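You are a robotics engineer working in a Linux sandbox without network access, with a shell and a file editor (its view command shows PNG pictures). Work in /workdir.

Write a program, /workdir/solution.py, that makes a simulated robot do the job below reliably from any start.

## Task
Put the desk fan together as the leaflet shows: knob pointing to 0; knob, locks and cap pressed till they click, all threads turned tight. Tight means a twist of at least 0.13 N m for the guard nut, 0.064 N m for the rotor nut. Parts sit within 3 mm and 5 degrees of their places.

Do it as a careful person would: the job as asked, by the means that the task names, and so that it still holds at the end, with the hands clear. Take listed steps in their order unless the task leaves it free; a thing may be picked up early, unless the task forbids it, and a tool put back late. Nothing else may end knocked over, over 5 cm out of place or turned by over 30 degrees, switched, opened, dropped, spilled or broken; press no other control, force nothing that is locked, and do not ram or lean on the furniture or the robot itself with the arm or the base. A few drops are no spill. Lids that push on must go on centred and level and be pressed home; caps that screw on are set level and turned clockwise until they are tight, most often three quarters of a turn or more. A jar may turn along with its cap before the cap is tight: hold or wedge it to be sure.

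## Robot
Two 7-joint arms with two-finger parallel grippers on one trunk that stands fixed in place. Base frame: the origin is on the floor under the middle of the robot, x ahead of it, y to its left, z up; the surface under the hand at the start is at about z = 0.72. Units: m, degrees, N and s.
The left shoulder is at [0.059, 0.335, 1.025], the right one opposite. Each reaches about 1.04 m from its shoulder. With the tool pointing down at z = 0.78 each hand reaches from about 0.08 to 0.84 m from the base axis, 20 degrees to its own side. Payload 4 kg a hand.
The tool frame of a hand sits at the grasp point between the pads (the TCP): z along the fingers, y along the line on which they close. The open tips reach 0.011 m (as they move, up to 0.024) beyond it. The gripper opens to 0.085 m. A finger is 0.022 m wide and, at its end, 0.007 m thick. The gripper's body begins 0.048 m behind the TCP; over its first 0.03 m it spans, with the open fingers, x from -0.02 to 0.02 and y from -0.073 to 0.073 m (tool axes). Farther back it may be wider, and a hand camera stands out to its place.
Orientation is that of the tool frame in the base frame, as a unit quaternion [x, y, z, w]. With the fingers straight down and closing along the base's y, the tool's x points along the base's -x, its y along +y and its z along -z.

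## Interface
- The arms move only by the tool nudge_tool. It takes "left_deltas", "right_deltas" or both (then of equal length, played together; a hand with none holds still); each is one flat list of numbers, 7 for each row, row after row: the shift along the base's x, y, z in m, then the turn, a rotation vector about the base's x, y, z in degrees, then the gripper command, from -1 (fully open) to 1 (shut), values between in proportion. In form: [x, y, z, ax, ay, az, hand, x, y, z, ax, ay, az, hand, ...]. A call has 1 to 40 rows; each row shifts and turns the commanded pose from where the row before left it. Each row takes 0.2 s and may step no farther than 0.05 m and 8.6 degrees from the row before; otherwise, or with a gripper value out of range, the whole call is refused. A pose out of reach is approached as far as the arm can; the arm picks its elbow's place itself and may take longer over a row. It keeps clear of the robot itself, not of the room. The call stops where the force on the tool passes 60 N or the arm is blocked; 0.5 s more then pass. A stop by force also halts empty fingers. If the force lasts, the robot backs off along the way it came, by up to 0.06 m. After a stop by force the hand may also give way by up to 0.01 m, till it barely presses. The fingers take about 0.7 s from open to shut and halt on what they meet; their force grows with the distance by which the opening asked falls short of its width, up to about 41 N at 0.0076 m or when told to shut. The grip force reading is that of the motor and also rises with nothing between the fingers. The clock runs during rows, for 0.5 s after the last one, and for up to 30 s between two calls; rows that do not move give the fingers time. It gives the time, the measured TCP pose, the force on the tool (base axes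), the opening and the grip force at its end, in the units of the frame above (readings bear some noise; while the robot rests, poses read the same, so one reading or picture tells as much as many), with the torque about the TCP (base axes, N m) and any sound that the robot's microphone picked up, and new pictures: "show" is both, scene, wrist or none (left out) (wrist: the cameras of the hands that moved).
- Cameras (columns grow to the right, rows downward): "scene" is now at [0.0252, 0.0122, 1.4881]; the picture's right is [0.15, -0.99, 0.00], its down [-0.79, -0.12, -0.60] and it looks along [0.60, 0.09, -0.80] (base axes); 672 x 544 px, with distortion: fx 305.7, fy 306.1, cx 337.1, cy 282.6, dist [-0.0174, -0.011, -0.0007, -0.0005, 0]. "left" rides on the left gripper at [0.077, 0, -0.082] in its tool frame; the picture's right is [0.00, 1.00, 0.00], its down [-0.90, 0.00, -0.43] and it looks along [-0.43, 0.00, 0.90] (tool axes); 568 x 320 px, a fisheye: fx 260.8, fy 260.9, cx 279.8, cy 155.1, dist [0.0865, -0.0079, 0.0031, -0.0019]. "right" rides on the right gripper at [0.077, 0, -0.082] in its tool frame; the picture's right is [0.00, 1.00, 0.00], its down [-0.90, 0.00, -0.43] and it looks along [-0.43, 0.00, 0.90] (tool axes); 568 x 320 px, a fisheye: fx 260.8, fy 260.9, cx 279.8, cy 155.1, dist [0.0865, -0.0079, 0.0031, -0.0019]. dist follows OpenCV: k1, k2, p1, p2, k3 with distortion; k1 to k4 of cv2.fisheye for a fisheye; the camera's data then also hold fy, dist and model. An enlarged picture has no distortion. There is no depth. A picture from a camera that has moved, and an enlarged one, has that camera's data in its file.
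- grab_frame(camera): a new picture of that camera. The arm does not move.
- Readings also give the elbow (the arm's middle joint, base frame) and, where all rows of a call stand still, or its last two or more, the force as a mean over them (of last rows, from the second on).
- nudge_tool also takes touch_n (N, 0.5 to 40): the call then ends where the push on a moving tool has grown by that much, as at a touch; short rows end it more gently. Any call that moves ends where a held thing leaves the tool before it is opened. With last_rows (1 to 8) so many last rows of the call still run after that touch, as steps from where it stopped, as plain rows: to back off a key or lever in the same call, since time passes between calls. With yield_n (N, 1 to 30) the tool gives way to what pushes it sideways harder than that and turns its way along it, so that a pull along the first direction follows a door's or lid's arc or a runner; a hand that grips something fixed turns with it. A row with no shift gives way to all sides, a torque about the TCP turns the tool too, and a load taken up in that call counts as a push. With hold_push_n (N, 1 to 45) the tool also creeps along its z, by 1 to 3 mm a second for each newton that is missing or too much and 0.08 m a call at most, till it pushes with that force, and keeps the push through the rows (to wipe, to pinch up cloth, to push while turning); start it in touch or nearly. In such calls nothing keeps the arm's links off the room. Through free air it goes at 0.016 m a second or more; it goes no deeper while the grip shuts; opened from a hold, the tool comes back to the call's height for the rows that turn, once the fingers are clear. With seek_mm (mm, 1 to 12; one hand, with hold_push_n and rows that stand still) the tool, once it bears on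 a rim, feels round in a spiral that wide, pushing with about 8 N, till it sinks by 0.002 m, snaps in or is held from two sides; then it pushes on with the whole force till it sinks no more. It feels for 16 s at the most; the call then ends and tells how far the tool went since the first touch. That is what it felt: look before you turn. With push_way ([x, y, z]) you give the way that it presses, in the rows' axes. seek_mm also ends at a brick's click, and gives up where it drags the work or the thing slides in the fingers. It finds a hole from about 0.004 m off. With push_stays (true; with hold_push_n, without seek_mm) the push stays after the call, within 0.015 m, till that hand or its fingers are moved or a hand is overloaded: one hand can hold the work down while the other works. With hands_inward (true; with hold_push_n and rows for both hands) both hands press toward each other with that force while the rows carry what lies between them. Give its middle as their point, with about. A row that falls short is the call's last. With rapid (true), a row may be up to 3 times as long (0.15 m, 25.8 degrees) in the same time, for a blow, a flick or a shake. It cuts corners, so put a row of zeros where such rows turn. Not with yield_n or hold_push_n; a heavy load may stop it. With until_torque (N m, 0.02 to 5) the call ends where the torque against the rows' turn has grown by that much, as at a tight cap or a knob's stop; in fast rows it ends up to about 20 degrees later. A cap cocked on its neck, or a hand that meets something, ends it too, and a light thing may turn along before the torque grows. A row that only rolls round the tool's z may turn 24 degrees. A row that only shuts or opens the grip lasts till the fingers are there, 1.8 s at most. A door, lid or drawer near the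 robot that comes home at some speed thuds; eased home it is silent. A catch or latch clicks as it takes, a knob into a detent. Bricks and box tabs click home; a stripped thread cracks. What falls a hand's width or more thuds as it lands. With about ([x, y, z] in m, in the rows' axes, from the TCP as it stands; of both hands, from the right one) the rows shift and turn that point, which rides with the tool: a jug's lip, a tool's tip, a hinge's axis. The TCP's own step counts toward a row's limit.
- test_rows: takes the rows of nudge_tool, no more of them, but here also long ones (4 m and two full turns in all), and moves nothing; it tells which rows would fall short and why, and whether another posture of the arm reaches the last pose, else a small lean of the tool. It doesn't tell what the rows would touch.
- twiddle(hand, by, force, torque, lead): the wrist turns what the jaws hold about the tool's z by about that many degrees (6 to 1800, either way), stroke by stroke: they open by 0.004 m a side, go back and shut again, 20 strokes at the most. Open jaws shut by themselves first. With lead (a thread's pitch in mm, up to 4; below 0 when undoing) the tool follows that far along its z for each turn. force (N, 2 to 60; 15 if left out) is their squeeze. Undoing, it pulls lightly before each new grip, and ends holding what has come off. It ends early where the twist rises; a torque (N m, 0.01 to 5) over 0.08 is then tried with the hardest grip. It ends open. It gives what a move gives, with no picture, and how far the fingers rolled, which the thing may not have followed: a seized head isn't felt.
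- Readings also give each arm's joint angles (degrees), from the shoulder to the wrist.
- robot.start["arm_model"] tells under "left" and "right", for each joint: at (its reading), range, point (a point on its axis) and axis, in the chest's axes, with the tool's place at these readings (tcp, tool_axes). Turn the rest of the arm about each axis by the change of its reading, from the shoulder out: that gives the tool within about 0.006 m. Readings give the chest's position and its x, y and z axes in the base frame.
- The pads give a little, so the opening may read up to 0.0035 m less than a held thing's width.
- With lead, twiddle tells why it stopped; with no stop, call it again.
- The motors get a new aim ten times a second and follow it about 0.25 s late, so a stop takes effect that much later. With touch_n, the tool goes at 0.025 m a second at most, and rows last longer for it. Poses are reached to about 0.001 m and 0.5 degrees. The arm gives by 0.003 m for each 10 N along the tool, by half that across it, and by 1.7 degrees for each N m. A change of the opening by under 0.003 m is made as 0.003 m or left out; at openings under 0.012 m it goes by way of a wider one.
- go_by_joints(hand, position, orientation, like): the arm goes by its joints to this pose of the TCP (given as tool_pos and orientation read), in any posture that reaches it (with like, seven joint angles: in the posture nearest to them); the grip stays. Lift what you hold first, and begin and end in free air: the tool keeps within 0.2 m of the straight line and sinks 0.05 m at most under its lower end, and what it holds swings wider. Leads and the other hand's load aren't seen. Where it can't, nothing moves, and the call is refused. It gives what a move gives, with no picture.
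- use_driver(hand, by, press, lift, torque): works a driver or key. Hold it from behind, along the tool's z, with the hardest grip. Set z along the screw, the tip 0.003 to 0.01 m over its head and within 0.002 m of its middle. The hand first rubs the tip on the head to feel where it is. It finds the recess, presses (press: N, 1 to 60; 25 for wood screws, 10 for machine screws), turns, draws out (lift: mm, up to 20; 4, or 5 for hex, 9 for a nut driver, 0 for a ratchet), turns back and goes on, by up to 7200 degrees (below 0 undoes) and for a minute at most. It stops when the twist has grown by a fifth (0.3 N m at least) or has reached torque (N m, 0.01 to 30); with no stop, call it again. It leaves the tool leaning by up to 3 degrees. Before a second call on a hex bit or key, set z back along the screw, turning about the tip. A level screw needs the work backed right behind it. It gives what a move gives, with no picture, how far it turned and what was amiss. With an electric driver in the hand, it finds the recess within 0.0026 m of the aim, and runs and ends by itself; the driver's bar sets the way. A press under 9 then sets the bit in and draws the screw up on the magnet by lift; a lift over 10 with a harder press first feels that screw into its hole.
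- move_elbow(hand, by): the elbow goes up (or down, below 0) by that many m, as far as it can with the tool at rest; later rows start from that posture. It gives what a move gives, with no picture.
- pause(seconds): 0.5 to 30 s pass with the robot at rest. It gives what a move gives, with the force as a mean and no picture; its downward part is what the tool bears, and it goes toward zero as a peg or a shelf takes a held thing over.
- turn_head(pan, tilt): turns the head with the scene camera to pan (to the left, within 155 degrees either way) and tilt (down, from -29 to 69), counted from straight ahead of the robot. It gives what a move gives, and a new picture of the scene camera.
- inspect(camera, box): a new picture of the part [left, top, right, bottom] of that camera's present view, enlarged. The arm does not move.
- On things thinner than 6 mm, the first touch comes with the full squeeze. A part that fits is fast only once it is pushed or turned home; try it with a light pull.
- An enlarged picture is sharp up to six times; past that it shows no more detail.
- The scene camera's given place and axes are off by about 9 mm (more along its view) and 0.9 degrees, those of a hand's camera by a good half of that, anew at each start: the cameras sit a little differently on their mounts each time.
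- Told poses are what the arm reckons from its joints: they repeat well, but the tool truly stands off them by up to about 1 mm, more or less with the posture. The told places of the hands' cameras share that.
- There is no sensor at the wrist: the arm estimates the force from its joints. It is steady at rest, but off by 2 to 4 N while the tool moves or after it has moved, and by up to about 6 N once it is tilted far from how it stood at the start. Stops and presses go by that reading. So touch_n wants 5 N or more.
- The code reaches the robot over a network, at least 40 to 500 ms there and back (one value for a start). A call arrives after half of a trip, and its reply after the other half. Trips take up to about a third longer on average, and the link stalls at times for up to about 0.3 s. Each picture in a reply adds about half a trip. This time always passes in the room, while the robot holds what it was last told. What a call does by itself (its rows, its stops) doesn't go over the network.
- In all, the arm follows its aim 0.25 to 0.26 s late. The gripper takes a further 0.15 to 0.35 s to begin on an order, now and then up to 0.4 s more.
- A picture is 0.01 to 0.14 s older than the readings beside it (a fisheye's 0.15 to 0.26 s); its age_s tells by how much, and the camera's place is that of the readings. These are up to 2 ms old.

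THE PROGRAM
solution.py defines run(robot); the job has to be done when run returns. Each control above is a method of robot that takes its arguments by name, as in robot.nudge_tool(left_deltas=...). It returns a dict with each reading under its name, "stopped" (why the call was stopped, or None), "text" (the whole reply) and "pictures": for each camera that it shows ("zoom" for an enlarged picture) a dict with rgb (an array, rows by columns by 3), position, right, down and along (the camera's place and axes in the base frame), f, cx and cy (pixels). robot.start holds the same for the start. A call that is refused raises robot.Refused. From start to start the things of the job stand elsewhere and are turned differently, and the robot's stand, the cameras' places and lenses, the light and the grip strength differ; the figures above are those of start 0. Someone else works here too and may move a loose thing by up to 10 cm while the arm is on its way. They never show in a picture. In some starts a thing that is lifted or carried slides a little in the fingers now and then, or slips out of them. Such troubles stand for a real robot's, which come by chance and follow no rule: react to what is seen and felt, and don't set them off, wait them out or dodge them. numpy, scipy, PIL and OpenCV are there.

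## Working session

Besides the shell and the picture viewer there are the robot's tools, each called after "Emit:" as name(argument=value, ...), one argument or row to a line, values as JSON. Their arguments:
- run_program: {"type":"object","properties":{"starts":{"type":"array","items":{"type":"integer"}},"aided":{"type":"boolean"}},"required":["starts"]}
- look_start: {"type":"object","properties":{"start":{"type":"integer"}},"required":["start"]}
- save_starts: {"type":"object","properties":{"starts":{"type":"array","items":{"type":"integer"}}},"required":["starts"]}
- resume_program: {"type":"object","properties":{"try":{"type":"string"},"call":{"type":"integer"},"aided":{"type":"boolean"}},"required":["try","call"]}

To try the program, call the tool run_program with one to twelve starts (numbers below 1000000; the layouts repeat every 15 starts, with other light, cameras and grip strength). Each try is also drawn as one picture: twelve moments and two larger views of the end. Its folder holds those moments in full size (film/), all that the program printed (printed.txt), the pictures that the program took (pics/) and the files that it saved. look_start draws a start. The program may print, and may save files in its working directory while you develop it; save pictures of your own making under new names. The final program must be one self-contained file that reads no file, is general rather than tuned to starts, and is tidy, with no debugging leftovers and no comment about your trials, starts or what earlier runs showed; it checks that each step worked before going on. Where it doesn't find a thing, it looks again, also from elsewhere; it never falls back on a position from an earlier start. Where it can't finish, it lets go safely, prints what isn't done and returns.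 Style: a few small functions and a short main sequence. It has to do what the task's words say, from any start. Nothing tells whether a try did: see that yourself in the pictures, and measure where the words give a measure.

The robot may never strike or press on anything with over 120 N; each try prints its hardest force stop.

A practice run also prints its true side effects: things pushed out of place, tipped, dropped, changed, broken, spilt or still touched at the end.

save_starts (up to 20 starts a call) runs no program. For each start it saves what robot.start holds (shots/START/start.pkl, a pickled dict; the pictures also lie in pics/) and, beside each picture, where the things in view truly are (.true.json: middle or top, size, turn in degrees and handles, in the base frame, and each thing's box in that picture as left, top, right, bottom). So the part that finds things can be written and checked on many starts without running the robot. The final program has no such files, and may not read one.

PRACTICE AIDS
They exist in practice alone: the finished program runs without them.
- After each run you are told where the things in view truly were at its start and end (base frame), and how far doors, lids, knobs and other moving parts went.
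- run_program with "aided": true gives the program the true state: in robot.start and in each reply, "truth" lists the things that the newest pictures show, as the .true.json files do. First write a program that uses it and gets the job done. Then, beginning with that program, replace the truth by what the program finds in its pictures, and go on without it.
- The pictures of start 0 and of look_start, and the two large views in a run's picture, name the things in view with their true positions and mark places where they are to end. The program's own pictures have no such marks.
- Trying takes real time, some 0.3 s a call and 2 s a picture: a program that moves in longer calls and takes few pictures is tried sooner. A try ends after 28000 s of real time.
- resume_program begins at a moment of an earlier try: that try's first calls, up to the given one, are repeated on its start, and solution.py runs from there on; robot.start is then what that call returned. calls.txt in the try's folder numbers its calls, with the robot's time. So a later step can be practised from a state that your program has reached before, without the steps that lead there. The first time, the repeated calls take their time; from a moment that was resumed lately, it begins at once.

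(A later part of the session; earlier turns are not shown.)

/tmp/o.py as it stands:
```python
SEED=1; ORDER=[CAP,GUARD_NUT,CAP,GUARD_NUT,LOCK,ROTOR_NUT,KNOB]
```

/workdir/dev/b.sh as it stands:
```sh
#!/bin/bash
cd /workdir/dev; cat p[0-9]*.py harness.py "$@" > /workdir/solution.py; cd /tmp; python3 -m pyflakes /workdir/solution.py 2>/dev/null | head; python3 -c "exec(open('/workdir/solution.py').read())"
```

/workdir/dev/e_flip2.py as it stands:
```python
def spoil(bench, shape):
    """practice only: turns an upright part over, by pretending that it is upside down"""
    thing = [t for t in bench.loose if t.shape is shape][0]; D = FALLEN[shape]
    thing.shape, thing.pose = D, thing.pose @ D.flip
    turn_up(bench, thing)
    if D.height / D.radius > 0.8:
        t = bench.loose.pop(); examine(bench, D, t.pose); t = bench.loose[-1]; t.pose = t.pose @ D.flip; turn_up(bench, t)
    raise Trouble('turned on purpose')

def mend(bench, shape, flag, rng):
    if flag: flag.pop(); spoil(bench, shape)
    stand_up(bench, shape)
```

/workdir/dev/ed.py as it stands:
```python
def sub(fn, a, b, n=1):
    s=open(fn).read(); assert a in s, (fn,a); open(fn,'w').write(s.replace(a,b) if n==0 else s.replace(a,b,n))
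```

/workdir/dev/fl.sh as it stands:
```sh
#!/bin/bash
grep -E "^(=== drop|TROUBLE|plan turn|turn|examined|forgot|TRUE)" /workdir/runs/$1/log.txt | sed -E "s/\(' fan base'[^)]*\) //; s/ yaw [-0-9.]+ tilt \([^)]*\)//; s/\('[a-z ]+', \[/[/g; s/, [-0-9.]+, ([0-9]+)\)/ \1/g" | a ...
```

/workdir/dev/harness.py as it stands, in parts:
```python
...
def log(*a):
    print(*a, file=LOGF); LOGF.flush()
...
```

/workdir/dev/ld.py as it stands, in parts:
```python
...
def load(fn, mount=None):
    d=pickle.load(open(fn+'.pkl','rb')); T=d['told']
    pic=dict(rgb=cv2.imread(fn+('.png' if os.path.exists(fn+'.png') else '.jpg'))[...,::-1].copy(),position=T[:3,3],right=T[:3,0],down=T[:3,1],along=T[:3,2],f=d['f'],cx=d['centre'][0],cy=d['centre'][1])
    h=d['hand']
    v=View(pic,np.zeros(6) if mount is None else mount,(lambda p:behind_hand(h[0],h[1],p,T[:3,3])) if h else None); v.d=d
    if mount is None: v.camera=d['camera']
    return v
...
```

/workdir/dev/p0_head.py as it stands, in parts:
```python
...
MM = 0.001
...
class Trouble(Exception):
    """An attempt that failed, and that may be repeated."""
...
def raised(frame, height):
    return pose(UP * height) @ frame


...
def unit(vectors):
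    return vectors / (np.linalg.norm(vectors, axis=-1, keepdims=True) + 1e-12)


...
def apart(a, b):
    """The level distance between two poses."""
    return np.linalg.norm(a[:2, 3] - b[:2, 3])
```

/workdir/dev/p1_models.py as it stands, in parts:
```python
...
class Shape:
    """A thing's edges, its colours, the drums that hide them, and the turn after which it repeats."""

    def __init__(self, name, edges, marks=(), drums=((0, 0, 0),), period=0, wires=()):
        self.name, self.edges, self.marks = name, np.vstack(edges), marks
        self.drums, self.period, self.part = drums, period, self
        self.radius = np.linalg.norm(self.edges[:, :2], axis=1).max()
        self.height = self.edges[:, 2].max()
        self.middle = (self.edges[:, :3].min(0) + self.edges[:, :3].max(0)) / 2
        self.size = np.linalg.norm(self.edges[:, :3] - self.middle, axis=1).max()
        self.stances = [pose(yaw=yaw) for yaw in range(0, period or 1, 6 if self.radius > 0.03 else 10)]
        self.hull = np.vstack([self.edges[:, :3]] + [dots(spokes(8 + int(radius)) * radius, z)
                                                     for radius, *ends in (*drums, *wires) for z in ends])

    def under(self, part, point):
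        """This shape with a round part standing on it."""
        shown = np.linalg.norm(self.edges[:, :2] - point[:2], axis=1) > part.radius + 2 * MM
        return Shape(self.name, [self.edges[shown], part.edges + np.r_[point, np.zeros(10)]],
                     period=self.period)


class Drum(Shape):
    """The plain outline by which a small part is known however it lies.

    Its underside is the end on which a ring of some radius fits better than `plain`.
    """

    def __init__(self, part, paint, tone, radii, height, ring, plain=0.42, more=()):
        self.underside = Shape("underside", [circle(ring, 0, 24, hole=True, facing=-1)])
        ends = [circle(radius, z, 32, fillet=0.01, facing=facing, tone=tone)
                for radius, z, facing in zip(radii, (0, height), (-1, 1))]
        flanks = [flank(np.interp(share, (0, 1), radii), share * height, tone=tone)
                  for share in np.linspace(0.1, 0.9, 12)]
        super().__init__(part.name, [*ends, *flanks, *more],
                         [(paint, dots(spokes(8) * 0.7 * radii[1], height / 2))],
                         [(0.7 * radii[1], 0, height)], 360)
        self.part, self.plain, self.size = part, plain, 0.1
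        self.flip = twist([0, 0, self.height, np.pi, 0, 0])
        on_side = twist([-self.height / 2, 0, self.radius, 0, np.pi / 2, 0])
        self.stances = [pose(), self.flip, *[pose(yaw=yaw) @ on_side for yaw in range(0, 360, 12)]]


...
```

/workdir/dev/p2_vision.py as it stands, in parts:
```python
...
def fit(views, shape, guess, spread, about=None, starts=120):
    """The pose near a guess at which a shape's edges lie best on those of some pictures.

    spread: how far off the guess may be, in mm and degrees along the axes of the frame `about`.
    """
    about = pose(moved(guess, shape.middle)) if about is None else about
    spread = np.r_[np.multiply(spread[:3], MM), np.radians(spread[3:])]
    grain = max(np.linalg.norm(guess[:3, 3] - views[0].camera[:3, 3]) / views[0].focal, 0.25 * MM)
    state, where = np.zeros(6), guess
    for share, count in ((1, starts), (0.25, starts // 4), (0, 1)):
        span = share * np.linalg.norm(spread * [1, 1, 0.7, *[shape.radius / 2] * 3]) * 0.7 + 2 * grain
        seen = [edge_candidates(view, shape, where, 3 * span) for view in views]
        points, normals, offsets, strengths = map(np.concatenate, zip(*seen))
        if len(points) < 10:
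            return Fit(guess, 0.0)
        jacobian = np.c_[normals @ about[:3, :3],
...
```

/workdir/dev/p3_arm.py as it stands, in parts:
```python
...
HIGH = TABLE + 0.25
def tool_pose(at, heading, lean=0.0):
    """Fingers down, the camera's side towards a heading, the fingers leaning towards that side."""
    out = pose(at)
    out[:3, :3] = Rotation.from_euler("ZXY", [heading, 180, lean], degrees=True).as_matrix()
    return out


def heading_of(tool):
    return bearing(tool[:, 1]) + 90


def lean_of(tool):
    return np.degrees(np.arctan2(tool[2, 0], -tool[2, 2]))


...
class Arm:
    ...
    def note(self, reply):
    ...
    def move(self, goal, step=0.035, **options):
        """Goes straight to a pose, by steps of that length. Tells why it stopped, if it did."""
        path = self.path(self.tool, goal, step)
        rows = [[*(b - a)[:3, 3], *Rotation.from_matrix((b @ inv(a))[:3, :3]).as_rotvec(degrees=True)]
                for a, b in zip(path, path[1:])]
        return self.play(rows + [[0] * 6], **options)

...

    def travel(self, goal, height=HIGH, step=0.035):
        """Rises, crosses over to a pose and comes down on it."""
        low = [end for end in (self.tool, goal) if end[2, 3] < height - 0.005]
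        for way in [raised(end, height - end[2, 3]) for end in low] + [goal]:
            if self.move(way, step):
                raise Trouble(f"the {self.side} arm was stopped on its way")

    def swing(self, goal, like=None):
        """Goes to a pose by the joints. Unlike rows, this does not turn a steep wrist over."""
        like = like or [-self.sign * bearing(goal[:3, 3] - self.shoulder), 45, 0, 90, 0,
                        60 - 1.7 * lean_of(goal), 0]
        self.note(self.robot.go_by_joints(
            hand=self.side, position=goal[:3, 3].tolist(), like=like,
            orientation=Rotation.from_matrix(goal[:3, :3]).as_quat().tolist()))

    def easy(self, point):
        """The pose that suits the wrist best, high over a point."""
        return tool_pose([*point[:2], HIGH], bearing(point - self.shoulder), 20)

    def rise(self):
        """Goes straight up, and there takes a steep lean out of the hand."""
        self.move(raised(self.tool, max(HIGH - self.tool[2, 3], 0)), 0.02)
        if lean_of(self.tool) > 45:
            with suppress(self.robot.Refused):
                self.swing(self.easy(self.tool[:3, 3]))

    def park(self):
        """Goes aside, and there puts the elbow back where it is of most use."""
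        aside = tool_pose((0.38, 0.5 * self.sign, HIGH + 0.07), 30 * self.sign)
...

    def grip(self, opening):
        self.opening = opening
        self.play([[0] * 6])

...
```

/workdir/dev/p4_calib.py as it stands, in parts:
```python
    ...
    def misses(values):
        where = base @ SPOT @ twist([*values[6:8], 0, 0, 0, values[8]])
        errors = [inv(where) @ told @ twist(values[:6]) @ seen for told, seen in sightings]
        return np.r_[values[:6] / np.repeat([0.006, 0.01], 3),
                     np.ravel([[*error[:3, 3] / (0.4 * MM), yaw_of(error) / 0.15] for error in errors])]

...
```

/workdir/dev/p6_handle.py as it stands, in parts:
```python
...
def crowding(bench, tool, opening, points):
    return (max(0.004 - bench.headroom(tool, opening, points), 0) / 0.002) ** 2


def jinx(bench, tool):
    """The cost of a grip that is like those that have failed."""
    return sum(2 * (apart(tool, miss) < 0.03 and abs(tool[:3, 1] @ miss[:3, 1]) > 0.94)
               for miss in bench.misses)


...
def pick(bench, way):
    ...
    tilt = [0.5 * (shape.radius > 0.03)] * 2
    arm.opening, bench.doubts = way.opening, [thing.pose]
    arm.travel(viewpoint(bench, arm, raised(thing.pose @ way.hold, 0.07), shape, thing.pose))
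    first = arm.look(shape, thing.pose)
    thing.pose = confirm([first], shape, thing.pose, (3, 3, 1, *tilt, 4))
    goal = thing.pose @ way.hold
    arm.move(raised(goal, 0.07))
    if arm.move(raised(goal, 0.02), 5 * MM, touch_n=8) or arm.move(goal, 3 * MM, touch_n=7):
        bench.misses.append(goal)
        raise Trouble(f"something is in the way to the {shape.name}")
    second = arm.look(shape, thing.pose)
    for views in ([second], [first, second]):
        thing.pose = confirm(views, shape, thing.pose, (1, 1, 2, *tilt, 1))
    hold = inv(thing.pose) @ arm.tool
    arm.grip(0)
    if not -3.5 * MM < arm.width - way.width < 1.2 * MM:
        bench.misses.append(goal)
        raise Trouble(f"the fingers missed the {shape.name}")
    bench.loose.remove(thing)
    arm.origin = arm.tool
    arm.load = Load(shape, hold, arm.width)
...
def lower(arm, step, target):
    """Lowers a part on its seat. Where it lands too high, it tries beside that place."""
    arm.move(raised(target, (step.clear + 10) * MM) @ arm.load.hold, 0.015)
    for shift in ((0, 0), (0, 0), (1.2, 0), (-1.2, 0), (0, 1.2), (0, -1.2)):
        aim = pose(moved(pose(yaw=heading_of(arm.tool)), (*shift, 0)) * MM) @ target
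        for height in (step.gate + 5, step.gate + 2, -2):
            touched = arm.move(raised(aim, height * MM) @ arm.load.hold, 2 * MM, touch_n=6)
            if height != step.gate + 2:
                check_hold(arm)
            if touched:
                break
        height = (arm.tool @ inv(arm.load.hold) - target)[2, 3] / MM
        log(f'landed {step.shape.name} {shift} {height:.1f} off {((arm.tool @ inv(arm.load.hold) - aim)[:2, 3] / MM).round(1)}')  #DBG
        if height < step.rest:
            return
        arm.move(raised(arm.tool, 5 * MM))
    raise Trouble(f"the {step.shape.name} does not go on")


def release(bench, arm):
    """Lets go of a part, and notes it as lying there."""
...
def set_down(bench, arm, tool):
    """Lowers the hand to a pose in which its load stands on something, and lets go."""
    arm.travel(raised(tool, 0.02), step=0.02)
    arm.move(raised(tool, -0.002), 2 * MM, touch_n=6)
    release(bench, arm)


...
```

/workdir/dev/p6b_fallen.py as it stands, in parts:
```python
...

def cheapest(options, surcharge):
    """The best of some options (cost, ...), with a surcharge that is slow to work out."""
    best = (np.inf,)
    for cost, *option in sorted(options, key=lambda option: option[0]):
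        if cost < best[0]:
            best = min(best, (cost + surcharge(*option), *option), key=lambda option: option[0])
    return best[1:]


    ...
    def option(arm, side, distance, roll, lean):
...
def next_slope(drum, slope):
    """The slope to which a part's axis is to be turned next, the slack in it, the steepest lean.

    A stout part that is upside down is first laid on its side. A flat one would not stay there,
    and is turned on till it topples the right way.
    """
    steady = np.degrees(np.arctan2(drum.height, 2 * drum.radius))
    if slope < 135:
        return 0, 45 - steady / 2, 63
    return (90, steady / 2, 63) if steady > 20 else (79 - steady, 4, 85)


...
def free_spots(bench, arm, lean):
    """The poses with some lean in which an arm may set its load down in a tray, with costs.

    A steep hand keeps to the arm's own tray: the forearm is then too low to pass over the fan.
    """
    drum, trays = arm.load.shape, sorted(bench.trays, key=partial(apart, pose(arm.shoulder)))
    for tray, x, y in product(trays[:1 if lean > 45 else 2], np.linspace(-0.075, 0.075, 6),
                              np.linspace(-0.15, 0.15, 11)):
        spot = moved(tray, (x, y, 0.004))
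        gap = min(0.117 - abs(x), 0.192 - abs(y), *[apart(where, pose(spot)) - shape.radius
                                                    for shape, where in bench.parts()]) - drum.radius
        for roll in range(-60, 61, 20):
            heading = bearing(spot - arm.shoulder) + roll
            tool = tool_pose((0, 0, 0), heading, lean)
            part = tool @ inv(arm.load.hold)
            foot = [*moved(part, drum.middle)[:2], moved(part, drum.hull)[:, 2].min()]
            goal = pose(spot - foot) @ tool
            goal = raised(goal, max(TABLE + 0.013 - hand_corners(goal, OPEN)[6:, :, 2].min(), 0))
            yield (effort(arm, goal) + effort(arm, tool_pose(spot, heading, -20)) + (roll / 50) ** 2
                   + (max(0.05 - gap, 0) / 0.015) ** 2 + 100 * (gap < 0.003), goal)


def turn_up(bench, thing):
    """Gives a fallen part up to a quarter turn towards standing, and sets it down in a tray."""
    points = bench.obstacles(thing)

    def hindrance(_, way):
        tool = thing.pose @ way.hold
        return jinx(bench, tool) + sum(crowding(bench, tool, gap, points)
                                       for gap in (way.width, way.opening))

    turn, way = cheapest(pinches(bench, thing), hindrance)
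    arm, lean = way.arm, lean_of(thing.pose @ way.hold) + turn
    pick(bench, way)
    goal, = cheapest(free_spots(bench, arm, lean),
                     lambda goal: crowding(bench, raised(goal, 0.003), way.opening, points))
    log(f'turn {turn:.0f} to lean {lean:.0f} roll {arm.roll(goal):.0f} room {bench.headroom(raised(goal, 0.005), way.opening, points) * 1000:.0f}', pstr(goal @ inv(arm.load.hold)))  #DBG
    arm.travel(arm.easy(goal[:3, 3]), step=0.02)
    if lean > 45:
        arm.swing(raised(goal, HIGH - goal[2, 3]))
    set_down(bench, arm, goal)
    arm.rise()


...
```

View /tmp/m.png

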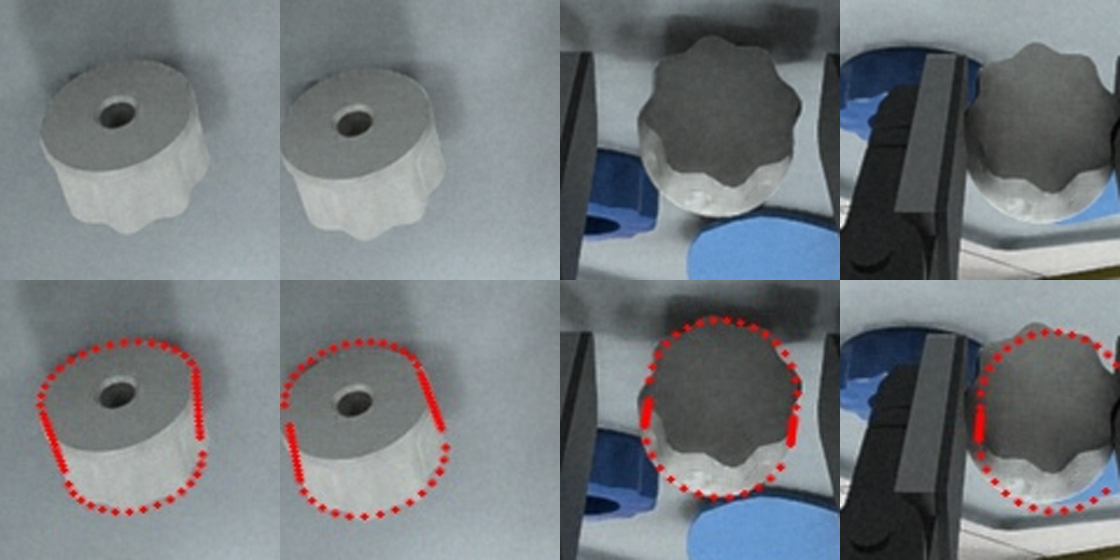

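```bash
cd /workdir/dev; cat ed.py; python3 - <<'EOF'
from ed import sub
s = open('p3_arm.py').read()
a, b = s.index('    def travel(self'), s.index('    def grip(self')
s = s[:a] + '''    def travel(self, goal, height=HIGH, step=0.035):
        """Rises, crosses over to a pose and comes down on it.

        A hand that leans far is only turned upright, at a place within easy reach.
        """
        ends = (self.tool, goal)
        up, over = ([raised(end, height - end[2, 3])] * bool(end[2, 3] < height - 0.005) for end in ends)
        hub = self.shoulder[:2] + 0.5 * unit(goal[:2, 3] - self.shoulder[:2])
        steep = any(abs(lean_of(end) - 10) > 35 for end in ends)
        turns = [tool_pose([*hub, HIGH], heading_of(end), 10) for end in ends if steep]
        for way in up + turns + over + [goal]:
            if self.move(way, step):
                raise Trouble(f"the {self.side} arm was stopped on its way")

    def rise(self):
        self.move(raised(self.tool, max(HIGH - self.tool[2, 3], 0)), 0.02)

    def park(self):
        """Goes aside, and there puts the elbow back where it is of most use."""
        aside = tool_pose((0.38, 0.5 * self.sign, HIGH + 0.07), 30 * self.sign)
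        if apart(self.tool, aside) > 0.02:
            self.travel(aside)
            with suppress(self.robot.Refused):
                self.note(self.robot.go_by_joints(
                    hand=self.side, position=aside[:3, 3].tolist(), like=[-10, 10, -25, 100, 5, 70, 0],
                    orientation=Rotation.from_matrix(aside[:3, :3]).as_quat().tolist()))

''' + s[b:]
open('p3_arm.py', 'w').write(s)
sub('p6b_fallen.py', '''    arm.travel(arm.easy(goal[:3, 3]), step=0.02)
    if lean > 45:
        arm.swing(raised(goal, HIGH - goal[2, 3]))
    set_down(bench, arm, goal)
    arm.rise()
''', '''    bench.misses.append(goal)
    set_down(bench, arm, goal)
    bench.misses.pop()
    arm.rise()
''')
sub('p6b_fallen.py', '''    goal, = cheapest(free_spots(bench, arm, lean),
                     lambda goal: crowding(bench, raised(goal, 0.003), way.opening, points))''',
'''    goal, = cheapest(free_spots(bench, arm, lean), lambda goal: jinx(bench, goal)
                     + crowding(bench, raised(goal, 0.003), way.opening, points))''')
sub('p1_models.py', '''repeats."""

    def __init__''', '''repeats."""
    grain = 0.25 * MM

    def __init__''')
sub('p1_models.py', '''`plain`.
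    """

''', '''`plain`.
    """
    grain = 0.5 * MM

''')
sub('p2_vision.py', 'views[0].focal, 0.25 * MM)', 'views[0].focal, shape.grain)')
EOF
grep -n "easy\|swing(" p*.py; echo "SEED=1; ORDER=[CAP,CAP,LOCK,ROTOR_NUT,CAP]" > /tmp/o.py; ./b.sh e_drop.py e_flip2.py /tmp/o.py
```

```text
def sub(fn, a, b, n=1):
    s=open(fn).read(); assert a in s, (fn,a); open(fn,'w').write(s.replace(a,b) if n==0 else s.replace(a,b,n))
p3_arm.py:85:        """0 for an easy pose, 1 near the end of the arm's reach or of a joint's range."""
p3_arm.py:128:        A hand that leans far is only turned upright, at a place within easy reach.
```

Emit:
resume_program(
  try="024_start110",
  call=255,
  aided=true,
)

```text
start 110: the program crashed; ended at 1425 s after 321 calls; force stops 0; side effects: none; picture: runs/033_start110/film.png
truly, at the start (base frame, m): desk fan base middle [0.585, 0.096, 0.798], turned -32.0 degrees; rear fan guard middle [0.552, 0.37, 0.753], turned -90.0 degrees; fan rotor middle [0.75, 0.405, 0.737], turned -45.0 degrees; front fan guard middle [0.552, -0.17, 0.748], turned -90.0 degrees; speed knob middle [0.771, -0.071, 0.732], turned -45.0 degrees; guard nut middle [0.705, 0.282, 0.731], turned -90.0 degrees; rotor nut middle [0.78, 0.282, 0.732], turned -90.0 degrees; guard lock middle [0.673, -0.093, 0.731], turned -166.0 degrees; guard lock middle [0.756, -0.3, 0.727], turned -129.0 degrees; guard lock middle [0.615, -0.304, 0.727], turned 111.0 degrees; guard lock middle [0.718, -0.133, 0.731], turned -70.0 degrees; centre cap middle [0.796, -0.242, 0.73], turned 153.0 degrees; guard draining tray middle [0.64, -0.17, 0.726], turned -90.0 degrees; rotor draining tray middle [0.64, 0.37, 0.726], turned -90.0 degrees
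truly, at the end (base frame, m): desk fan base middle [0.583, 0.098, 0.798], turned -35.0 degrees; rear fan guard middle [0.607, 0.131, 0.849], turned -126.0 degrees; fan rotor middle [0.606, 0.131, 0.855], turned -35.0 degrees; front fan guard middle [0.551, -0.17, 0.748], turned -90.0 degrees; speed knob middle [0.536, 0.031, 0.757], turned -34.0 degrees; guard nut middle [0.607, 0.131, 0.832], turned 165.0 degrees; rotor nut middle [0.607, 0.131, 0.876], turned -65.0 degrees; guard lock middle [0.672, -0.093, 0.731], turned -166.0 degrees; guard lock middle [0.756, -0.3, 0.727], turned -129.0 degrees; guard lock middle [0.697, -0.224, 0.731], turned -44.0 degrees; guard lock middle [0.717, -0.133, 0.731], turned -70.0 degrees; centre cap middle [0.68, -0.265, 0.73], turned -25.0 degrees; cabinet top panel middle [0.534, -0.715, 0.74], turned -94.0 degrees; rotor draining tray middle [0.64, 0.37, 0.726], turned -90.0 degrees
truly, parts that move: right pink door pivot pin slides from 0 (shut) to 8 (open) mm: -0 at the start, -0 to -0 on the way, -0 at the end; right orange cabinet door turns from 0 (shut) to 150 (open) degrees: 0 at the start, 0 to 0 on the way, 0 at the end
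cap ok 255 368 [([0.7, -0.25, 0.73], 0)]
cap ok 372 459 [([0.68, -0.265, 0.73], 0)]
lock ok 463 572 []
Traceback (most recent call last):
  File "solution.py", line 1648, in run
    try: insist(bench, mend, shape, [1], rng); res = 'ok'
         ~~~~~~^^^^^^^^^^^^^^^^^^^^^^^^^^^^^^
  File "solution.py", line 1490, in insist
    return action(bench, *details)
  File "solution.py", line 1662, in mend
    if flag: flag.pop(); spoil(bench, shape)
                         ~~~~~^^^^^^^^^^^^^^
  File "solution.py", line 1654, in spoil
    thing = [t for t in bench.loose if t.shape is shape][0]; D = FALLEN[shape]
            ~~~~~~~~~~~~~~~~~~~~~~~~~~~~~~~~~~~~~~~~~~~~^^^
IndexError: list index out of range
```

```bash
cd /workdir/dev; W=150 ./fl.sh 033_start110; grep -c "out of reach" ../runs/033*/log.txt; grep -E "heard" ../runs/033*/log.txt | sed -E 's/.*heard/heard/' | cut -c1-100 | sort | uniq -c
```

```text
=== drop cap
pl cap 2.2 right lean -40 roll -126 width 42 at (797,-244,736)
turn 117 to lean 77 roll 62 room 10 (699,-252,761)
TROUBLE turned on purpose 277
forgot cap (698,-252,759) 0.06
ex cap (689,-263,740) tilt 180 score 0.94 ring 0.64 end 1.00 False [0.689, -0.262], 0.724 180
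pl cap 2.3 right lean -40 roll -98 width 42 at (689,-263,740)
turn 118 to lean 78 roll 62 room 10 (698,-252,759)
ex cap (726,-218,736) tilt 180 score 0.83 ring 0.69 end -0.87 False [0.726, -0.216], 0.724 180
pl cap 2.2 right lean -40 roll -98 width 42 at (726,-218,736)
turn 117 to lean 77 roll 62 room 10 (698,-252,761)
ex cap (670,-238,744) tilt 90 score 0.68 ring 0.12 end 0.62 False [0.673, -0.23], 0.721 90
pl cap 0.9 right lean -10 roll 62 width 42 at (670,-238,744)
turn 73 to lean 63 roll 61 room 9 (700,-249,730)
ex cap (699,-252,723) tilt 0 score 0.87 ring 0.08 end -0.90 True [0, -0.25], 0.724 0
=== drop cap
pl cap 2.2 right lean -40 roll -96 width 42 at (699,-252,736)
turn 117 to lean 77 roll 62 room 10 (698,-252,762)
TROUBLE turned on purpose 392
forgot cap (699,-252,760) 0.07
ex cap (688,-262,737) tilt 180 score 0.94 ring 0.61 end -1.00 False [0.688, -0.261], 0.724 180
pl cap 2.3 right lean -40 roll -95 width 42 at (688,-262,737)
turn 117 to lean 77 roll 62 room 10 (698,-252,760)
ex cap (721,-222,736) tilt 180 score 0.80 ring 0.62 end -0.86 False [0.721, -0.22], 0.724 180
pl cap 2.2 right lean -40 roll -98 width 42 at (721,-222,736)
turn 117 to lean 77 roll 62 room 10 (698,-252,761)
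ex cap (679,-266,723) tilt 0 score 0.87 ring 0.06 end -0.71 True [0.68, -0.265], 0.724 0
=== drop lock
pl lock 0.6 right lean -30 roll -92 width 16 at (615,-305,734)
turn 90 to lean 60 roll 62 room 4 (697,-223,731)
ex lock (698,-213,730) tilt 97 score 0.89 ring 0.70 end -0.74 False [0.697, -0.217], 0.721 90
pl lock 0.8 right lean -10 roll 61 width 16 at (693,-227,728)
turn 73 to lean 63 roll 61 room 3 (699,-218,727)
TROUBLE turned on purpose 507
forgot lock (702,-219,726) 0.49
ex lock (699,-223,740) tilt 180 score 0.94 ring 0.82 end 1.00 False [0, -0.222], 0.724 180
pl lock 0.6 right lean -30 roll 84 width 16 at (699,-223,740)
turn 90 to lean 60 roll 62 room 5 (697,-224,731)
ex lock (699,-229,729) tilt 83 score 0.94 ring 0.25 end 0.78 False [0.702, -0.218], 0.721 90
pl lock 1.3 right lean -0 roll 60 width 16 at (699,-229,729)
turn 63 to lean 63 roll 61 room 4 (699,-219,726)
ex lock (697,-226,723) tilt 0 score 0.97 ring 0.36 end -0.92 True [0.697, -0.224], 0.724 0
=== drop rotor nut
0
```

```bash
cd /workdir/dev; python3 - <<'EOF'
from ed import sub
sub('p6b_fallen.py', '(79 - steady, 4, 85)', '(52, 6, 88)')
EOF
echo "SEED=1; ORDER=[CAP,GUARD_NUT,CAP,GUARD_NUT,CAP,GUARD_NUT,ROTOR_NUT,ROTOR_NUT]" > /tmp/o.py; ./b.sh e_drop.py e_flip2.py /tmp/o.py
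```

```text
(no output)
```

Emit:
resume_program(
  try="024_start110",
  call=137,
  aided=true,
)

```text
start 110: the program ran to its end; ended at 1563 s after 684 calls; force stops 0; side effects: none; picture: runs/034_start110/film.png
truly, at the start (base frame, m): desk fan base middle [0.585, 0.096, 0.798], turned -32.0 degrees; rear fan guard middle [0.552, 0.37, 0.753], turned -90.0 degrees; fan rotor middle [0.75, 0.405, 0.737], turned -45.0 degrees; front fan guard middle [0.552, -0.17, 0.748], turned -90.0 degrees; speed knob middle [0.771, -0.071, 0.732], turned -45.0 degrees; guard nut middle [0.705, 0.282, 0.731], turned -90.0 degrees; rotor nut middle [0.78, 0.282, 0.732], turned -90.0 degrees; guard lock middle [0.673, -0.093, 0.731], turned -166.0 degrees; guard lock middle [0.756, -0.3, 0.727], turned -129.0 degrees; guard lock middle [0.615, -0.304, 0.727], turned 111.0 degrees; guard lock middle [0.718, -0.133, 0.731], turned -70.0 degrees; centre cap middle [0.796, -0.242, 0.73], turned 153.0 degrees; guard draining tray middle [0.64, -0.17, 0.726], turned -90.0 degrees; rotor draining tray middle [0.64, 0.37, 0.726], turned -90.0 degrees
truly, at the end (base frame, m): desk fan base middle [0.585, 0.096, 0.798], turned -32.0 degrees; rear fan guard middle [0.606, 0.13, 0.849], turned -122.0 degrees; fan rotor middle [0.75, 0.405, 0.737], turned -45.0 degrees; front fan guard middle [0.552, -0.17, 0.748], turned -90.0 degrees; speed knob middle [0.542, 0.026, 0.757], turned -31.0 degrees; guard nut middle [0.559, 0.364, 0.731], turned -149.0 degrees; rotor nut middle [0.612, 0.415, 0.732], turned 94.0 degrees; guard lock middle [0.673, -0.093, 0.731], turned -166.0 degrees; guard lock middle [0.756, -0.3, 0.727], turned -129.0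 degrees; guard lock middle [0.615, -0.304, 0.727], turned 111.0 degrees; guard lock middle [0.718, -0.133, 0.731], turned -70.0 degrees; centre cap middle [0.699, -0.252, 0.73], turned 32.0 degrees; cabinet top panel middle [0.55, -0.723, 0.74], turned -96.0 degrees; rotor draining tray middle [0.64, 0.37, 0.726], turned -90.0 degrees
truly, parts that move: right orange cabinet door turns from 0 (shut) to 150 (open) degrees: 0 at the start, 0 to 0 on the way, 0 at the end; left pink door pivot pin slides from 0 (shut) to 8 (open) mm: -0 at the start, -0 to -0 on the way, -0 at the end
Trying again: the cap is not where it was.
cap ok 137 226 [([0.682, -0.272, 0.735], 13)]
guard nut ok 230 293 [([0.553, 0.35, 0.731], 0)]
cap ok 297 332 [([0.668, -0.34, 0.726], 0)]
Trying again: the part slipped out of the fingers.
guard nut ok 336 361 [([0.546, 0.338, 0.731], 0)]
cap ok 365 426 [([0.699, -0.252, 0.73], 0)]
guard nut LOST the guard nut does not get upright 430 628 [([0.556, 0.363, 0.731], 0)]
Trying again: the rotor nut is not where it was.
rotor nut ok 633 708 [([0.607, 0.415, 0.732], 0)]
rotor nut ok 712 817 [([0.612, 0.415, 0.732], 0)]
```

```bash
cd /workdir/dev; W=130 ./fl.sh 034_start110; grep -c "out of reach" ../runs/034*/log.txt
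```

```text
=== drop cap
pl cap 3.3 right lean -40 roll -126 width 42 at (797,-244,736)
turn 128 to lean 88 roll 62 room 10 (699,-251,781)
TROUBLE turned on purpose 159
forgot cap (704,-253,803) 0.09
ex cap (707,-263,736) tilt 180 score 0.91 ring 0.57 end -1.00 False [0.708, -0.261], 0.724 180
pl cap 3.3 right lean -40 roll -95 width 42 at (707,-263,736)
TROUBLE the cap is not where it was 184
forgot cap (707,-260,735) 0.0
ex cap (699,-166,737) tilt 180 score 0.96 ring 0.58 end -1.00 False [0.699, -0.165], 0.724 180
pl cap 3.3 right lean -40 roll -90 width 42 at (699,-166,737)
turn 128 to lean 88 roll 62 room 10 (699,-252,780)
ex cap (680,-277,724) tilt 0 score 0.79 ring 0.04 end 0.87 True [0.682, -0.272], 0.723 13
=== drop guard nut
pl guard nut 3.3 left lean -40 roll 139 width 47 at (705,281,738)
turn 128 to lean 88 roll -42 room 6 (575,357,787)
TROUBLE turned on purpose 250
forgot guard nut (575,358,786) 0.1
ex guard nut (559,369,738) tilt 180 score 0.94 ring 0.97 end -1.00 False [0.559, 0.37], 0.724 180
ex guard nut (559,369,738) tilt 180 score 0.89 ring 0.97 end -1.00 False [0.559, 0.37], 0.724 180
pl guard nut 3.3 left lean -40 roll 55 width 47 at (559,369,738)
turn 128 to lean 88 roll 42 room 7 (575,380,778)
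ex guard nut (552,350,724) tilt 0 score 0.60 ring 0.49 end -0.67 True [0.553, 0.35], 0.724 0
=== drop cap
pl cap 3.3 right lean -40 roll -94 width 42 at (680,-277,736)
turn 128 to lean 88 roll 62 room 9 (699,-252,784)
TROUBLE turned on purpose 317
forgot cap (702,-253,804) 0.0
ex cap (668,-342,720) tilt 0 score 0.95 ring 0.06 end 1.00 True [0.668, -0.34], 0.72 0
=== drop guard nut
pl guard nut 3.3 left lean -40 roll 64 width 47 at (552,350,738)
TROUBLE the part slipped out of the fingers 347
ex guard nut (546,338,724) tilt 0 score 0.72 ring 0.46 end 1.00 True [0.546, 0.338], 0.724 0
=== drop cap
pl cap 3.3 right lean -40 roll -88 width 42 at (668,-342,732)
turn 128 to lean 88 roll 62 room 9 (699,-252,780)
TROUBLE turned on purpose 385
forgot cap (703,-254,814) 0.0
ex cap (666,-339,733) tilt 180 score 0.98 ring 0.57 end -1.00 False [0.667, -0.337], 0.72 180
pl cap 3.3 right lean -40 roll -82 width 42 at (666,-339,733)
turn 128 to lean 88 roll 62 room 9 (699,-252,780)
ex cap (698,-253,723) tilt 0 score 0.86 ring 0.15 end 0.83 True [0.699, -0.252], 0.724 0
=== drop guard nut
pl guard nut 3.3 left lean -40 roll 66 width 47 at (546,338,738)
turn 128 to lean 88 roll -42 room 6 (575,387,780)
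TROUBLE turned on purpose 450
forgot guard nut (575,386,779) 0.07
ex guard nut (554,399,738) tilt 180 score 0.92 ring 0.98 end -1.00 False [0.555, 0.4], 0.724 180
ex guard nut (554,399,738) tilt 180 score 0.90 ring 0.97 end -1.00 False [0.555, 0.4], 0.724 180
pl guard nut 3.3 left lean -40 roll 66 width 47 at (554,399,738)
turn 128 to lean 88 roll -42 room 6 (575,387,778)
ex guard nut (643,337,738) tilt 180 score 0.95 ring 0.97 end -1.00 False [0.644, 0.338], 0.724 180
ex guard nut (643,337,738) tilt 180 score 0.96 ring 0.97 end -1.00 False [0.644, 0.338], 0.724 180
pl guard nut 3.3 left lean -40 roll 73 width 47 at (643,337,738)
turn 128 to lean 88 roll -42 room 6 (575,387,778)
ex guard nut (640,331,738) tilt 180 score 0.95 ring 0.97 end -1.00 False [0.64, 0.332], 0.724 180
ex guard nut (640,331,738) tilt 180 score 0.95 ring 0.97 end -1.00 False [0.64, 0.332], 0.724 180
pl guard nut 3.3 left lean -40 roll 74 width 47 at (640,331,738)
turn 128 to lean 88 roll -41 room 6 (574,387,781)
ex guard nut (639,347,739) tilt 179 score 0.97 ring 0.98 end -1.00 False [0.638, 0.347], 0.724 180
ex guard nut (638,347,738) tilt 180 score 0.94 ring 0.97 end -1.00 False [0.638, 0.347], 0.724 180
pl guard nut 3.3 left lean -40 roll 73 width 47 at (638,347,738)
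turn 128 to lean 88 roll -42 room 6 (574,388,778)
ex guard nut (622,357,740) tilt 180 score 0.79 ring 0.96 end -0.97 False [0.622, 0.358], 0.724 180
pl guard nut 3.3 left lean -40 roll 69 width 47 at (622,357,740)
turn 128 to lean 88 roll 42 room 7 (575,381,776)
=== drop rotor nut
pl rotor nut 0.6 left lean -30 roll 108 width 28 at (780,281,739)
turn 90 to lean 60 roll -62 room 9 (515,331,738)
ex rotor nut (521,317,723) tilt 9 score 0.64 ring 0.30 end 0.77 False [0.519, 0.326], 0.72 90
pl rotor nut 0.6 left lean -20 roll -123 width 28 at (523,318,738)
TROUBLE the rotor nut is not where it was 662
forgot guard nut (575,380,774) 0.05
forgot rotor nut (522,318,738) 0.13
ex rotor nut (524,317,737) tilt 92 score 0.47 ring 0.25 end -0.63 False [0.519, 0.326], 0.72 90
pl rotor nut 0.6 left lean -30 roll 120 width 28 at (524,317,737)
turn 92 to lean 62 roll -41 room 5 (609,414,727)
ex rotor nut (607,415,724) tilt 0 score 0.55 ring 0.01 end -1.00 True [0.607, 0.415], 0.724 0
=== drop rotor nut
pl rotor nut 0.6 left lean -30 roll -56 width 28 at (607,415,739)
turn 90 to lean 60 roll -41 room 10 (634,329,737)
ex rotor nut (645,319,737) tilt 86 score 0.46 ring 0.93 end -0.60 False [0.64, 0.326], 0.722 90
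pl rotor nut 0.9 left lean -20 roll -39 width 28 at (633,330,738)
turn 83 to lean 63 roll 41 room 6 (608,413,727)
TROUBLE turned on purpose 756
ex rotor nut (611,414,739) tilt 180 score 0.98 ring 0.98 end -1.00 False [0.611, 0.415], 0.724 180
pl rotor nut 0.6 left lean -30 roll 66 width 28 at (611,414,739)
turn 90 to lean 60 roll -41 room 7 (633,329,737)
ex rotor nut (633,329,737) tilt 90 score 0.44 ring 0.33 end -0.65 False [0.639, 0.322], 0.718 90
pl rotor nut 0.7 left lean -20 roll -47 width 28 at (633,329,737)
turn 83 to lean 63 roll 41 room 5 (608,413,726)
ex rotor nut (611,414,724) tilt 0 score 0.56 ring 0.02 end -1.00 True [0.612, 0.415], 0.724 0
12
```

```bash
cd /workdir/runs/034_start110; for n in 317 ; do awk -v n=$n '/^turn/{buf=""} {buf=buf "\n" $0} $0 ~ "on purpose " n {print buf; exit}' log.txt | cut -c1-330; done; awk '/^turn 128.*574.*388/{f=1} f{print; n++} n>9{exit}' log.txt | cut -c1-300
```

```text
turn 128 to lean 88 roll 62 room 9 (699.6,-252.5,784.6) yaw -202.4 tilt (16.7,41.3)
  #310 585s nudge r  p=[681.7,-281.1,970.2] h=-90.7 F=[-0.1,-2.2,0.2] T=[0.12,0.04,-0.03] w=40.8 g=43.5 q=[-18,52,-11,52,-30,84,-75] hardest press of base, trunk or arm so far: 65 N
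  #311 587s nudge r  p=[556.3,-283.3,969.9] h=-91.0 F=[1.5,0.1,-2.4] T=[-0.12,0.28,0.1] w=40.8 g=44.4 q=[16,30,7,81,6,71,-102] hardest press of base, trunk or arm so far: 65 N
  #312 592s nudge r  p=[556.3,-283.4,970.2] h=67.8 F=[-0.5,1.7,0.7] T=[-0.16,0.03,-0.07] w=40.8 g=43.9 q=[-24,32,-38,86,11,63,54] hardest press of base, trunk or arm so far: 65 N
  #313 594s nudge r  p=[692.4,-268.0,970.1] h=67.7 F=[-0.7,-1.0,2.3] T=[-0.49,0.3,-0.07] w=40.8 g=44.0 q=[-55,88,-77,79,-15,45,106] hardest press of base, trunk or arm so far: 65 N
  #314 597s nudge r  p=[692.1,-267.5,802.7] h=67.9 F=[0.7,-4.2,3.8] T=[-0.56,0.43,0.37] w=40.8 g=43.7 q=[-52,104,-72,70,-9,49,117] hardest press of base, trunk or arm so far: 65 N
  #315 600s nudge r {'touch_n': 6} p=[695.1,-269.6,803.1] h=68.2 F=[0.8,-3.3,2.9] T=[-0.54,0.42,0.27] w=40.8 g=43.9 q=[-52,105,-72,68,-9,50,118] the right forearm leant on something, up to 53 N hardest press of base, trunk or arm so far: 65 N stopped in row 10 (right hand): the arm was blocked (forearm on something outside); the
  #316 601s nudge r  p=[695.4,-269.8,802.7] h=68.0 F=[0.3,-2.7,3.6] T=[-0.62,0.47,0.16] w=47.7 g=0.1 q=[-52,105,-72,69,-8,50,118] the right forearm leant on something, up to 29 N hardest press of base, trunk or arm so far: 65 N
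  #317 604s nudge r  p=[695.0,-270.2,969.1] h=68.1 F=[0.1,-2.9,2.8] T=[-0.62,0.46,0.14] w=47.7 g=0.0 q=[-54,89,-77,78,-14,46,107] the right forearm leant on something, up to 6 N hardest press of base, trunk or arm so far: 65 N
TROUBLE turned on purpose 317
turn 128 to lean 88 roll -42 room 6 (574.6,388.2,778.4) yaw -146.1 tilt (37.3,-25.7)
  #592 1113s nudge l  p=[641.2,361.4,970.1] h=75.0 F=[0.5,0.0,-0.8] T=[-0.08,-0.07,-0.14] w=46.7 g=42.8 q=[-11,60,29,39,-55,113,-51] hardest press of base, trunk or arm so far: 65 N
  #593 1115s nudge l  p=[555.1,397.7,970.1] h=75.1 F=[1.1,-0.3,-1.2] T=[-0.13,0.09,0.08] w=46.7 g=43.3 q=[30,34,52,87,-19,66,-52] hardest press of base, trunk or arm so far: 65 N
  #594 1119s nudge l  p=[555.3,397.7,969.5] h=-34.7 F=[0.5,0.1,-0.5] T=[-0.21,-0.01,0.0] w=46.7 g=43.2 q=[1,25,20,90,-18,60,60] hardest press of base, trunk or arm so far: 65 N
  #595 1122s nudge l  p=[559.0,399.0,969.3] h=-34.3 F=[2.1,-0.7,0.4] T=[-0.07,0.03,-0.11] w=46.7 g=42.8 q=[-40,50,7,126,-102,93,175] hardest press of base, trunk or arm so far: 65 N
  #596 1124s nudge l  p=[560.8,398.6,905.6] h=-34.5 F=[0.9,-0.4,0.4] T=[-0.01,0.09,-0.02] w=46.7 g=42.6 q=[-21,66,32,124,-110,118,176] left hand out of reach, approached as far as the arm can: row 4 (row 4: joint 6, 7 at its end (1 is at the shoulder); short by 0.01 m and 0.0 degrees) hardest press 
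  #597 1126s nudge l {'touch_n': 6} p=[563.0,399.1,892.8] h=-34.5 F=[1.4,-1.5,0.9] T=[0.06,0.09,0.12] w=46.7 g=43.4 q=[-21,68,32,123,-110,117,176] left hand out of reach, approached as far as the arm can: row 8 (row 8: joint 6, 7 at its end (1 is at the shoulder); short by 0.004 m and 1.0 degrees) h
  #598 1128s nudge l {'touch_n': 6} p=[564.9,400.3,879.0] h=-34.7 F=[1.2,-1.2,1.5] T=[0.09,0.13,0.12] w=46.7 g=43.1 q=[-21,69,31,122,-111,117,176] left hand out of reach, approached as far as the arm can: row 8 (row 8: joint 6, 7 at its end (1 is at the shoulder); short by 0.003 m and 0.0 degrees) h
  #599 1130s nudge l  p=[564.9,400.3,878.9] h=-34.8 F=[1.2,-1.3,1.6] T=[0.08,0.12,0.1] w=53.6 g=0.1 q=[-21,69,31,122,-111,117,176] heard: thud hardest press of base, trunk or arm so far: 65 N
  #600 1131s nudge l  p=[564.6,400.0,970.7] h=-34.8 F=[-0.3,-1.2,0.7] T=[0.0,0.14,0.14] w=53.6 g=0.0 q=[-29,51,21,125,-104,102,170] hardest press of base, trunk or arm so far: 65 N
```

```bash
cd /workdir/runs; for d in 033 034; do awk '/^turn 1[0-9][0-9]/{printf "\n%s %s %s %s | ", $2,$5,$7,$10; f=1} f&&/touch_n/{print $0; f=0}' ${d}_start110/log.txt | sed -E "s/#[0-9]+ [0-9]+s nudge//; s/\{'touch_n': 6\}//; s/ F=.*g=[0-9.]+//; s/hardest press[^N]*N//" | grep . | cut -c1-170; done
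```

```text
117 77 62 (699.0,-252.3,761.8) |    r  p=[692.4,-267.7,765.3] h=67.8 q=[-51,98,-65,72,-9,44,116]
118 78 62 (698.6,-252.3,759.4) |    r  p=[692.0,-268.8,765.4] h=67.7 q=[-51,98,-63,72,-12,44,117]
117 77 62 (698.6,-252.3,761.5) |    r  p=[690.9,-269.4,766.0] h=67.8 q=[-50,96,-61,72,-16,45,120]
117 77 62 (698.5,-252.3,762.6) |    r  p=[691.5,-268.0,765.7] h=68.0 q=[-51,99,-66,72,-6,44,114]
117 77 62 (698.1,-252.1,760.8) |    r  p=[691.5,-268.3,765.1] h=67.8 q=[-50,98,-63,72,-12,44,117]
117 77 62 (698.1,-252.1,761.4) |    r  p=[692.2,-268.4,766.2] h=67.7 q=[-50,96,-60,72,-16,45,120]
128 88 62 (699.3,-251.8,781.1) |    r  p=[697.4,-269.8,805.2] h=67.8 q=[-52,105,-72,68,-9,50,119] the right forearm leant on something, up to 77 N  stopped in row 13 (rig
128 88 62 (699.7,-252.3,780.3) |    r  p=[695.2,-272.5,802.8] h=68.0 q=[-52,103,-68,68,-14,51,121] the right forearm leant on something, up to 51 N  stopped in row 10 (ri
128 88 -42 (575.7,357.8,787.6) |    l  p=[563.5,366.9,781.7] h=-37.6 q=[-91,119,-68,112,5,10,121] 
128 88 42 (575.8,380.4,778.5) |    l  p=[562.0,366.9,781.7] h=45.5 q=[86,116,68,115,-10,10,-114] 
128 88 62 (699.6,-252.5,784.6) |    r  p=[695.1,-269.6,803.1] h=68.2 q=[-52,105,-72,68,-9,50,118] the right forearm leant on something, up to 53 N  stopped in row 10 (rig
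128 88 62 (699.3,-252.1,780.9) |    r  p=[695.9,-270.4,816.4] h=67.8 q=[-52,103,-71,70,-11,50,119] the right forearm leant on something, up to 56 N  stopped in row 10 (ri
128 88 62 (699.4,-252.2,780.2) |    r  p=[694.6,-268.4,802.3] h=67.5 q=[-52,103,-68,70,-14,50,122] the right forearm leant on something, up to 50 N  stopped in row 8 (rig
128 88 -42 (575.1,387.3,780.6) |    l  p=[560.8,395.8,781.8] h=-34.3 q=[-94,118,-67,112,-1,10,126] 
128 88 -42 (575.3,387.7,778.3) |    l  p=[562.3,399.9,894.8] h=-34.6 q=[-21,67,32,123,-110,117,176] left hand out of reach, approached as far as the arm can: row 7 (row 7
128 88 -42 (575.0,387.8,778.9) |    l  p=[562.3,399.2,892.4] h=-34.7 q=[-21,68,32,123,-110,117,176] left hand out of reach, approached as far as the arm can: row 8 (row 8
128 88 -41 (574.8,387.9,781.6) |    l  p=[565.9,398.1,884.1] h=-34.6 q=[-21,69,31,122,-111,117,176] left hand out of reach, approached as far as the arm can: row 8 (row 8
128 88 -42 (574.6,388.2,778.4) |    l  p=[563.0,399.1,892.8] h=-34.5 q=[-21,68,32,123,-110,117,176] left hand out of reach, approached as far as the arm can: row 8 (row 8
128 88 42 (575.2,381.1,776.9) |    l  p=[563.8,368.3,780.8] h=45.7 q=[86,118,70,115,-23,11,-101] 
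```

```bash
cd /workdir/dev; python3 - <<'EOF'
from ed import sub
sub('p6b_fallen.py', '(52, 6, 88)', '(54, 6, 86)')
sub('p6b_fallen.py', '''    best = (np.inf,)
    for cost, *option in sorted(options, key=lambda option: option[0]):
        if cost < best[0]:
            best = min(best, (cost + surcharge(*option), *option), key=lambda option: option[0])
    return best[1:]
''', '''    least, best = limit, None
    for cost, *option in sorted(options, key=lambda option: option[0]):
        if cost < least and (total := cost + surcharge(*option)) < least:
            least, best = total, option
    if best is None:
        raise Trouble("there is no room for the hand")
    return best
''')
sub('p6b_fallen.py', 'def cheapest(options, surcharge):', 'def cheapest(options, surcharge, limit=np.inf):')
sub('p6b_fallen.py', '''    A steep hand keeps to the arm's own tray: the forearm is then too low to pass over the fan.
''', '''    A steep hand keeps to the arm's own tray, and a level one straight ahead of the shoulder:
    the forearm is then too low to pass over the fan or what stands beside the trays.
''')
sub('p6b_fallen.py', 'for roll in range(-60, 61, 20):', 'for roll in [0] if lean > 65 else range(-60, 61, 20):')
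sub('p6b_fallen.py', '''way.opening, points))
    log(f'turn''', '''way.opening, points), 20)
    log(f'turn''')
sub('p6_handle.py', '''touch_n=6)
    release(bench, arm)
''', '''touch_n=6)
    if (arm.tool - tool)[2, 3] > 0.018:
        raise Trouble(f"the {arm.load.shape.name} does not get down")
    release(bench, arm)
''')
EOF
echo "SEED=1; ORDER=[GUARD_NUT,GUARD_NUT,GUARD_NUT]" > /tmp/o.py; ./b.sh e_drop.py e_flip2.py /tmp/o.py
```

```text
(no output)
```

Emit:
resume_program(
  try="024_start110",
  call=137,
  aided=true,
)

```text
start 110: the program ran to its end; ended at 605 s after 189 calls; force stops 0; side effects: none; picture: runs/035_start110/film.png
truly, at the start (base frame, m): desk fan base middle [0.585, 0.096, 0.798], turned -32.0 degrees; rear fan guard middle [0.552, 0.37, 0.753], turned -90.0 degrees; fan rotor middle [0.75, 0.405, 0.737], turned -45.0 degrees; front fan guard middle [0.552, -0.17, 0.748], turned -90.0 degrees; speed knob middle [0.771, -0.071, 0.732], turned -45.0 degrees; guard nut middle [0.705, 0.282, 0.731], turned -90.0 degrees; rotor nut middle [0.78, 0.282, 0.732], turned -90.0 degrees; guard lock middle [0.673, -0.093, 0.731], turned -166.0 degrees; guard lock middle [0.756, -0.3, 0.727], turned -129.0 degrees; guard lock middle [0.615, -0.304, 0.727], turned 111.0 degrees; guard lock middle [0.718, -0.133, 0.731], turned -70.0 degrees; centre cap middle [0.796, -0.242, 0.73], turned 153.0 degrees; guard draining tray middle [0.64, -0.17, 0.726], turned -90.0 degrees; rotor draining tray middle [0.64, 0.37, 0.726], turned -90.0 degrees
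truly, at the end (base frame, m): desk fan base middle [0.585, 0.096, 0.798], turned -32.0 degrees; rear fan guard middle [0.606, 0.13, 0.849], turned -122.0 degrees; fan rotor middle [0.75, 0.405, 0.737], turned -45.0 degrees; front fan guard middle [0.552, -0.17, 0.748], turned -90.0 degrees; speed knob middle [0.542, 0.026, 0.757], turned -31.0 degrees; guard nut middle [0.615, 0.311, 0.731], turned -155.0 degrees; rotor nut middle [0.78, 0.282, 0.732], turned -90.0 degrees; guard lock middle [0.673, -0.093, 0.731], turned -166.0 degrees; guard lock middle [0.756, -0.3, 0.727], turned -129.0 degrees; guard lock middle [0.615, -0.304, 0.727], turned 111.0 degrees; guard lock middle [0.718, -0.133, 0.731], turned -70.0 degrees; centre cap middle [0.796, -0.242, 0.73], turned 153.0 degrees; cabinet top panel middle [0.534, -0.715, 0.74], turned -94.0 degrees; rotor draining tray middle [0.64, 0.37, 0.726], turned -90.0 degrees
truly, parts that move: left pink door pivot pin slides from 0 (shut) to 8 (open) mm: -0 at the start, -0 to -0 on the way, -0 at the end
Trying again: the guard nut is not where it was.
guard nut ok 137 228 [([0.604, 0.327, 0.731], 0)]
guard nut ok 232 295 [([0.615, 0.314, 0.731], 0)]
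Trying again: the fingers missed the guard nut.
guard nut ok 299 322 [([0.615, 0.311, 0.731], 0)]
```

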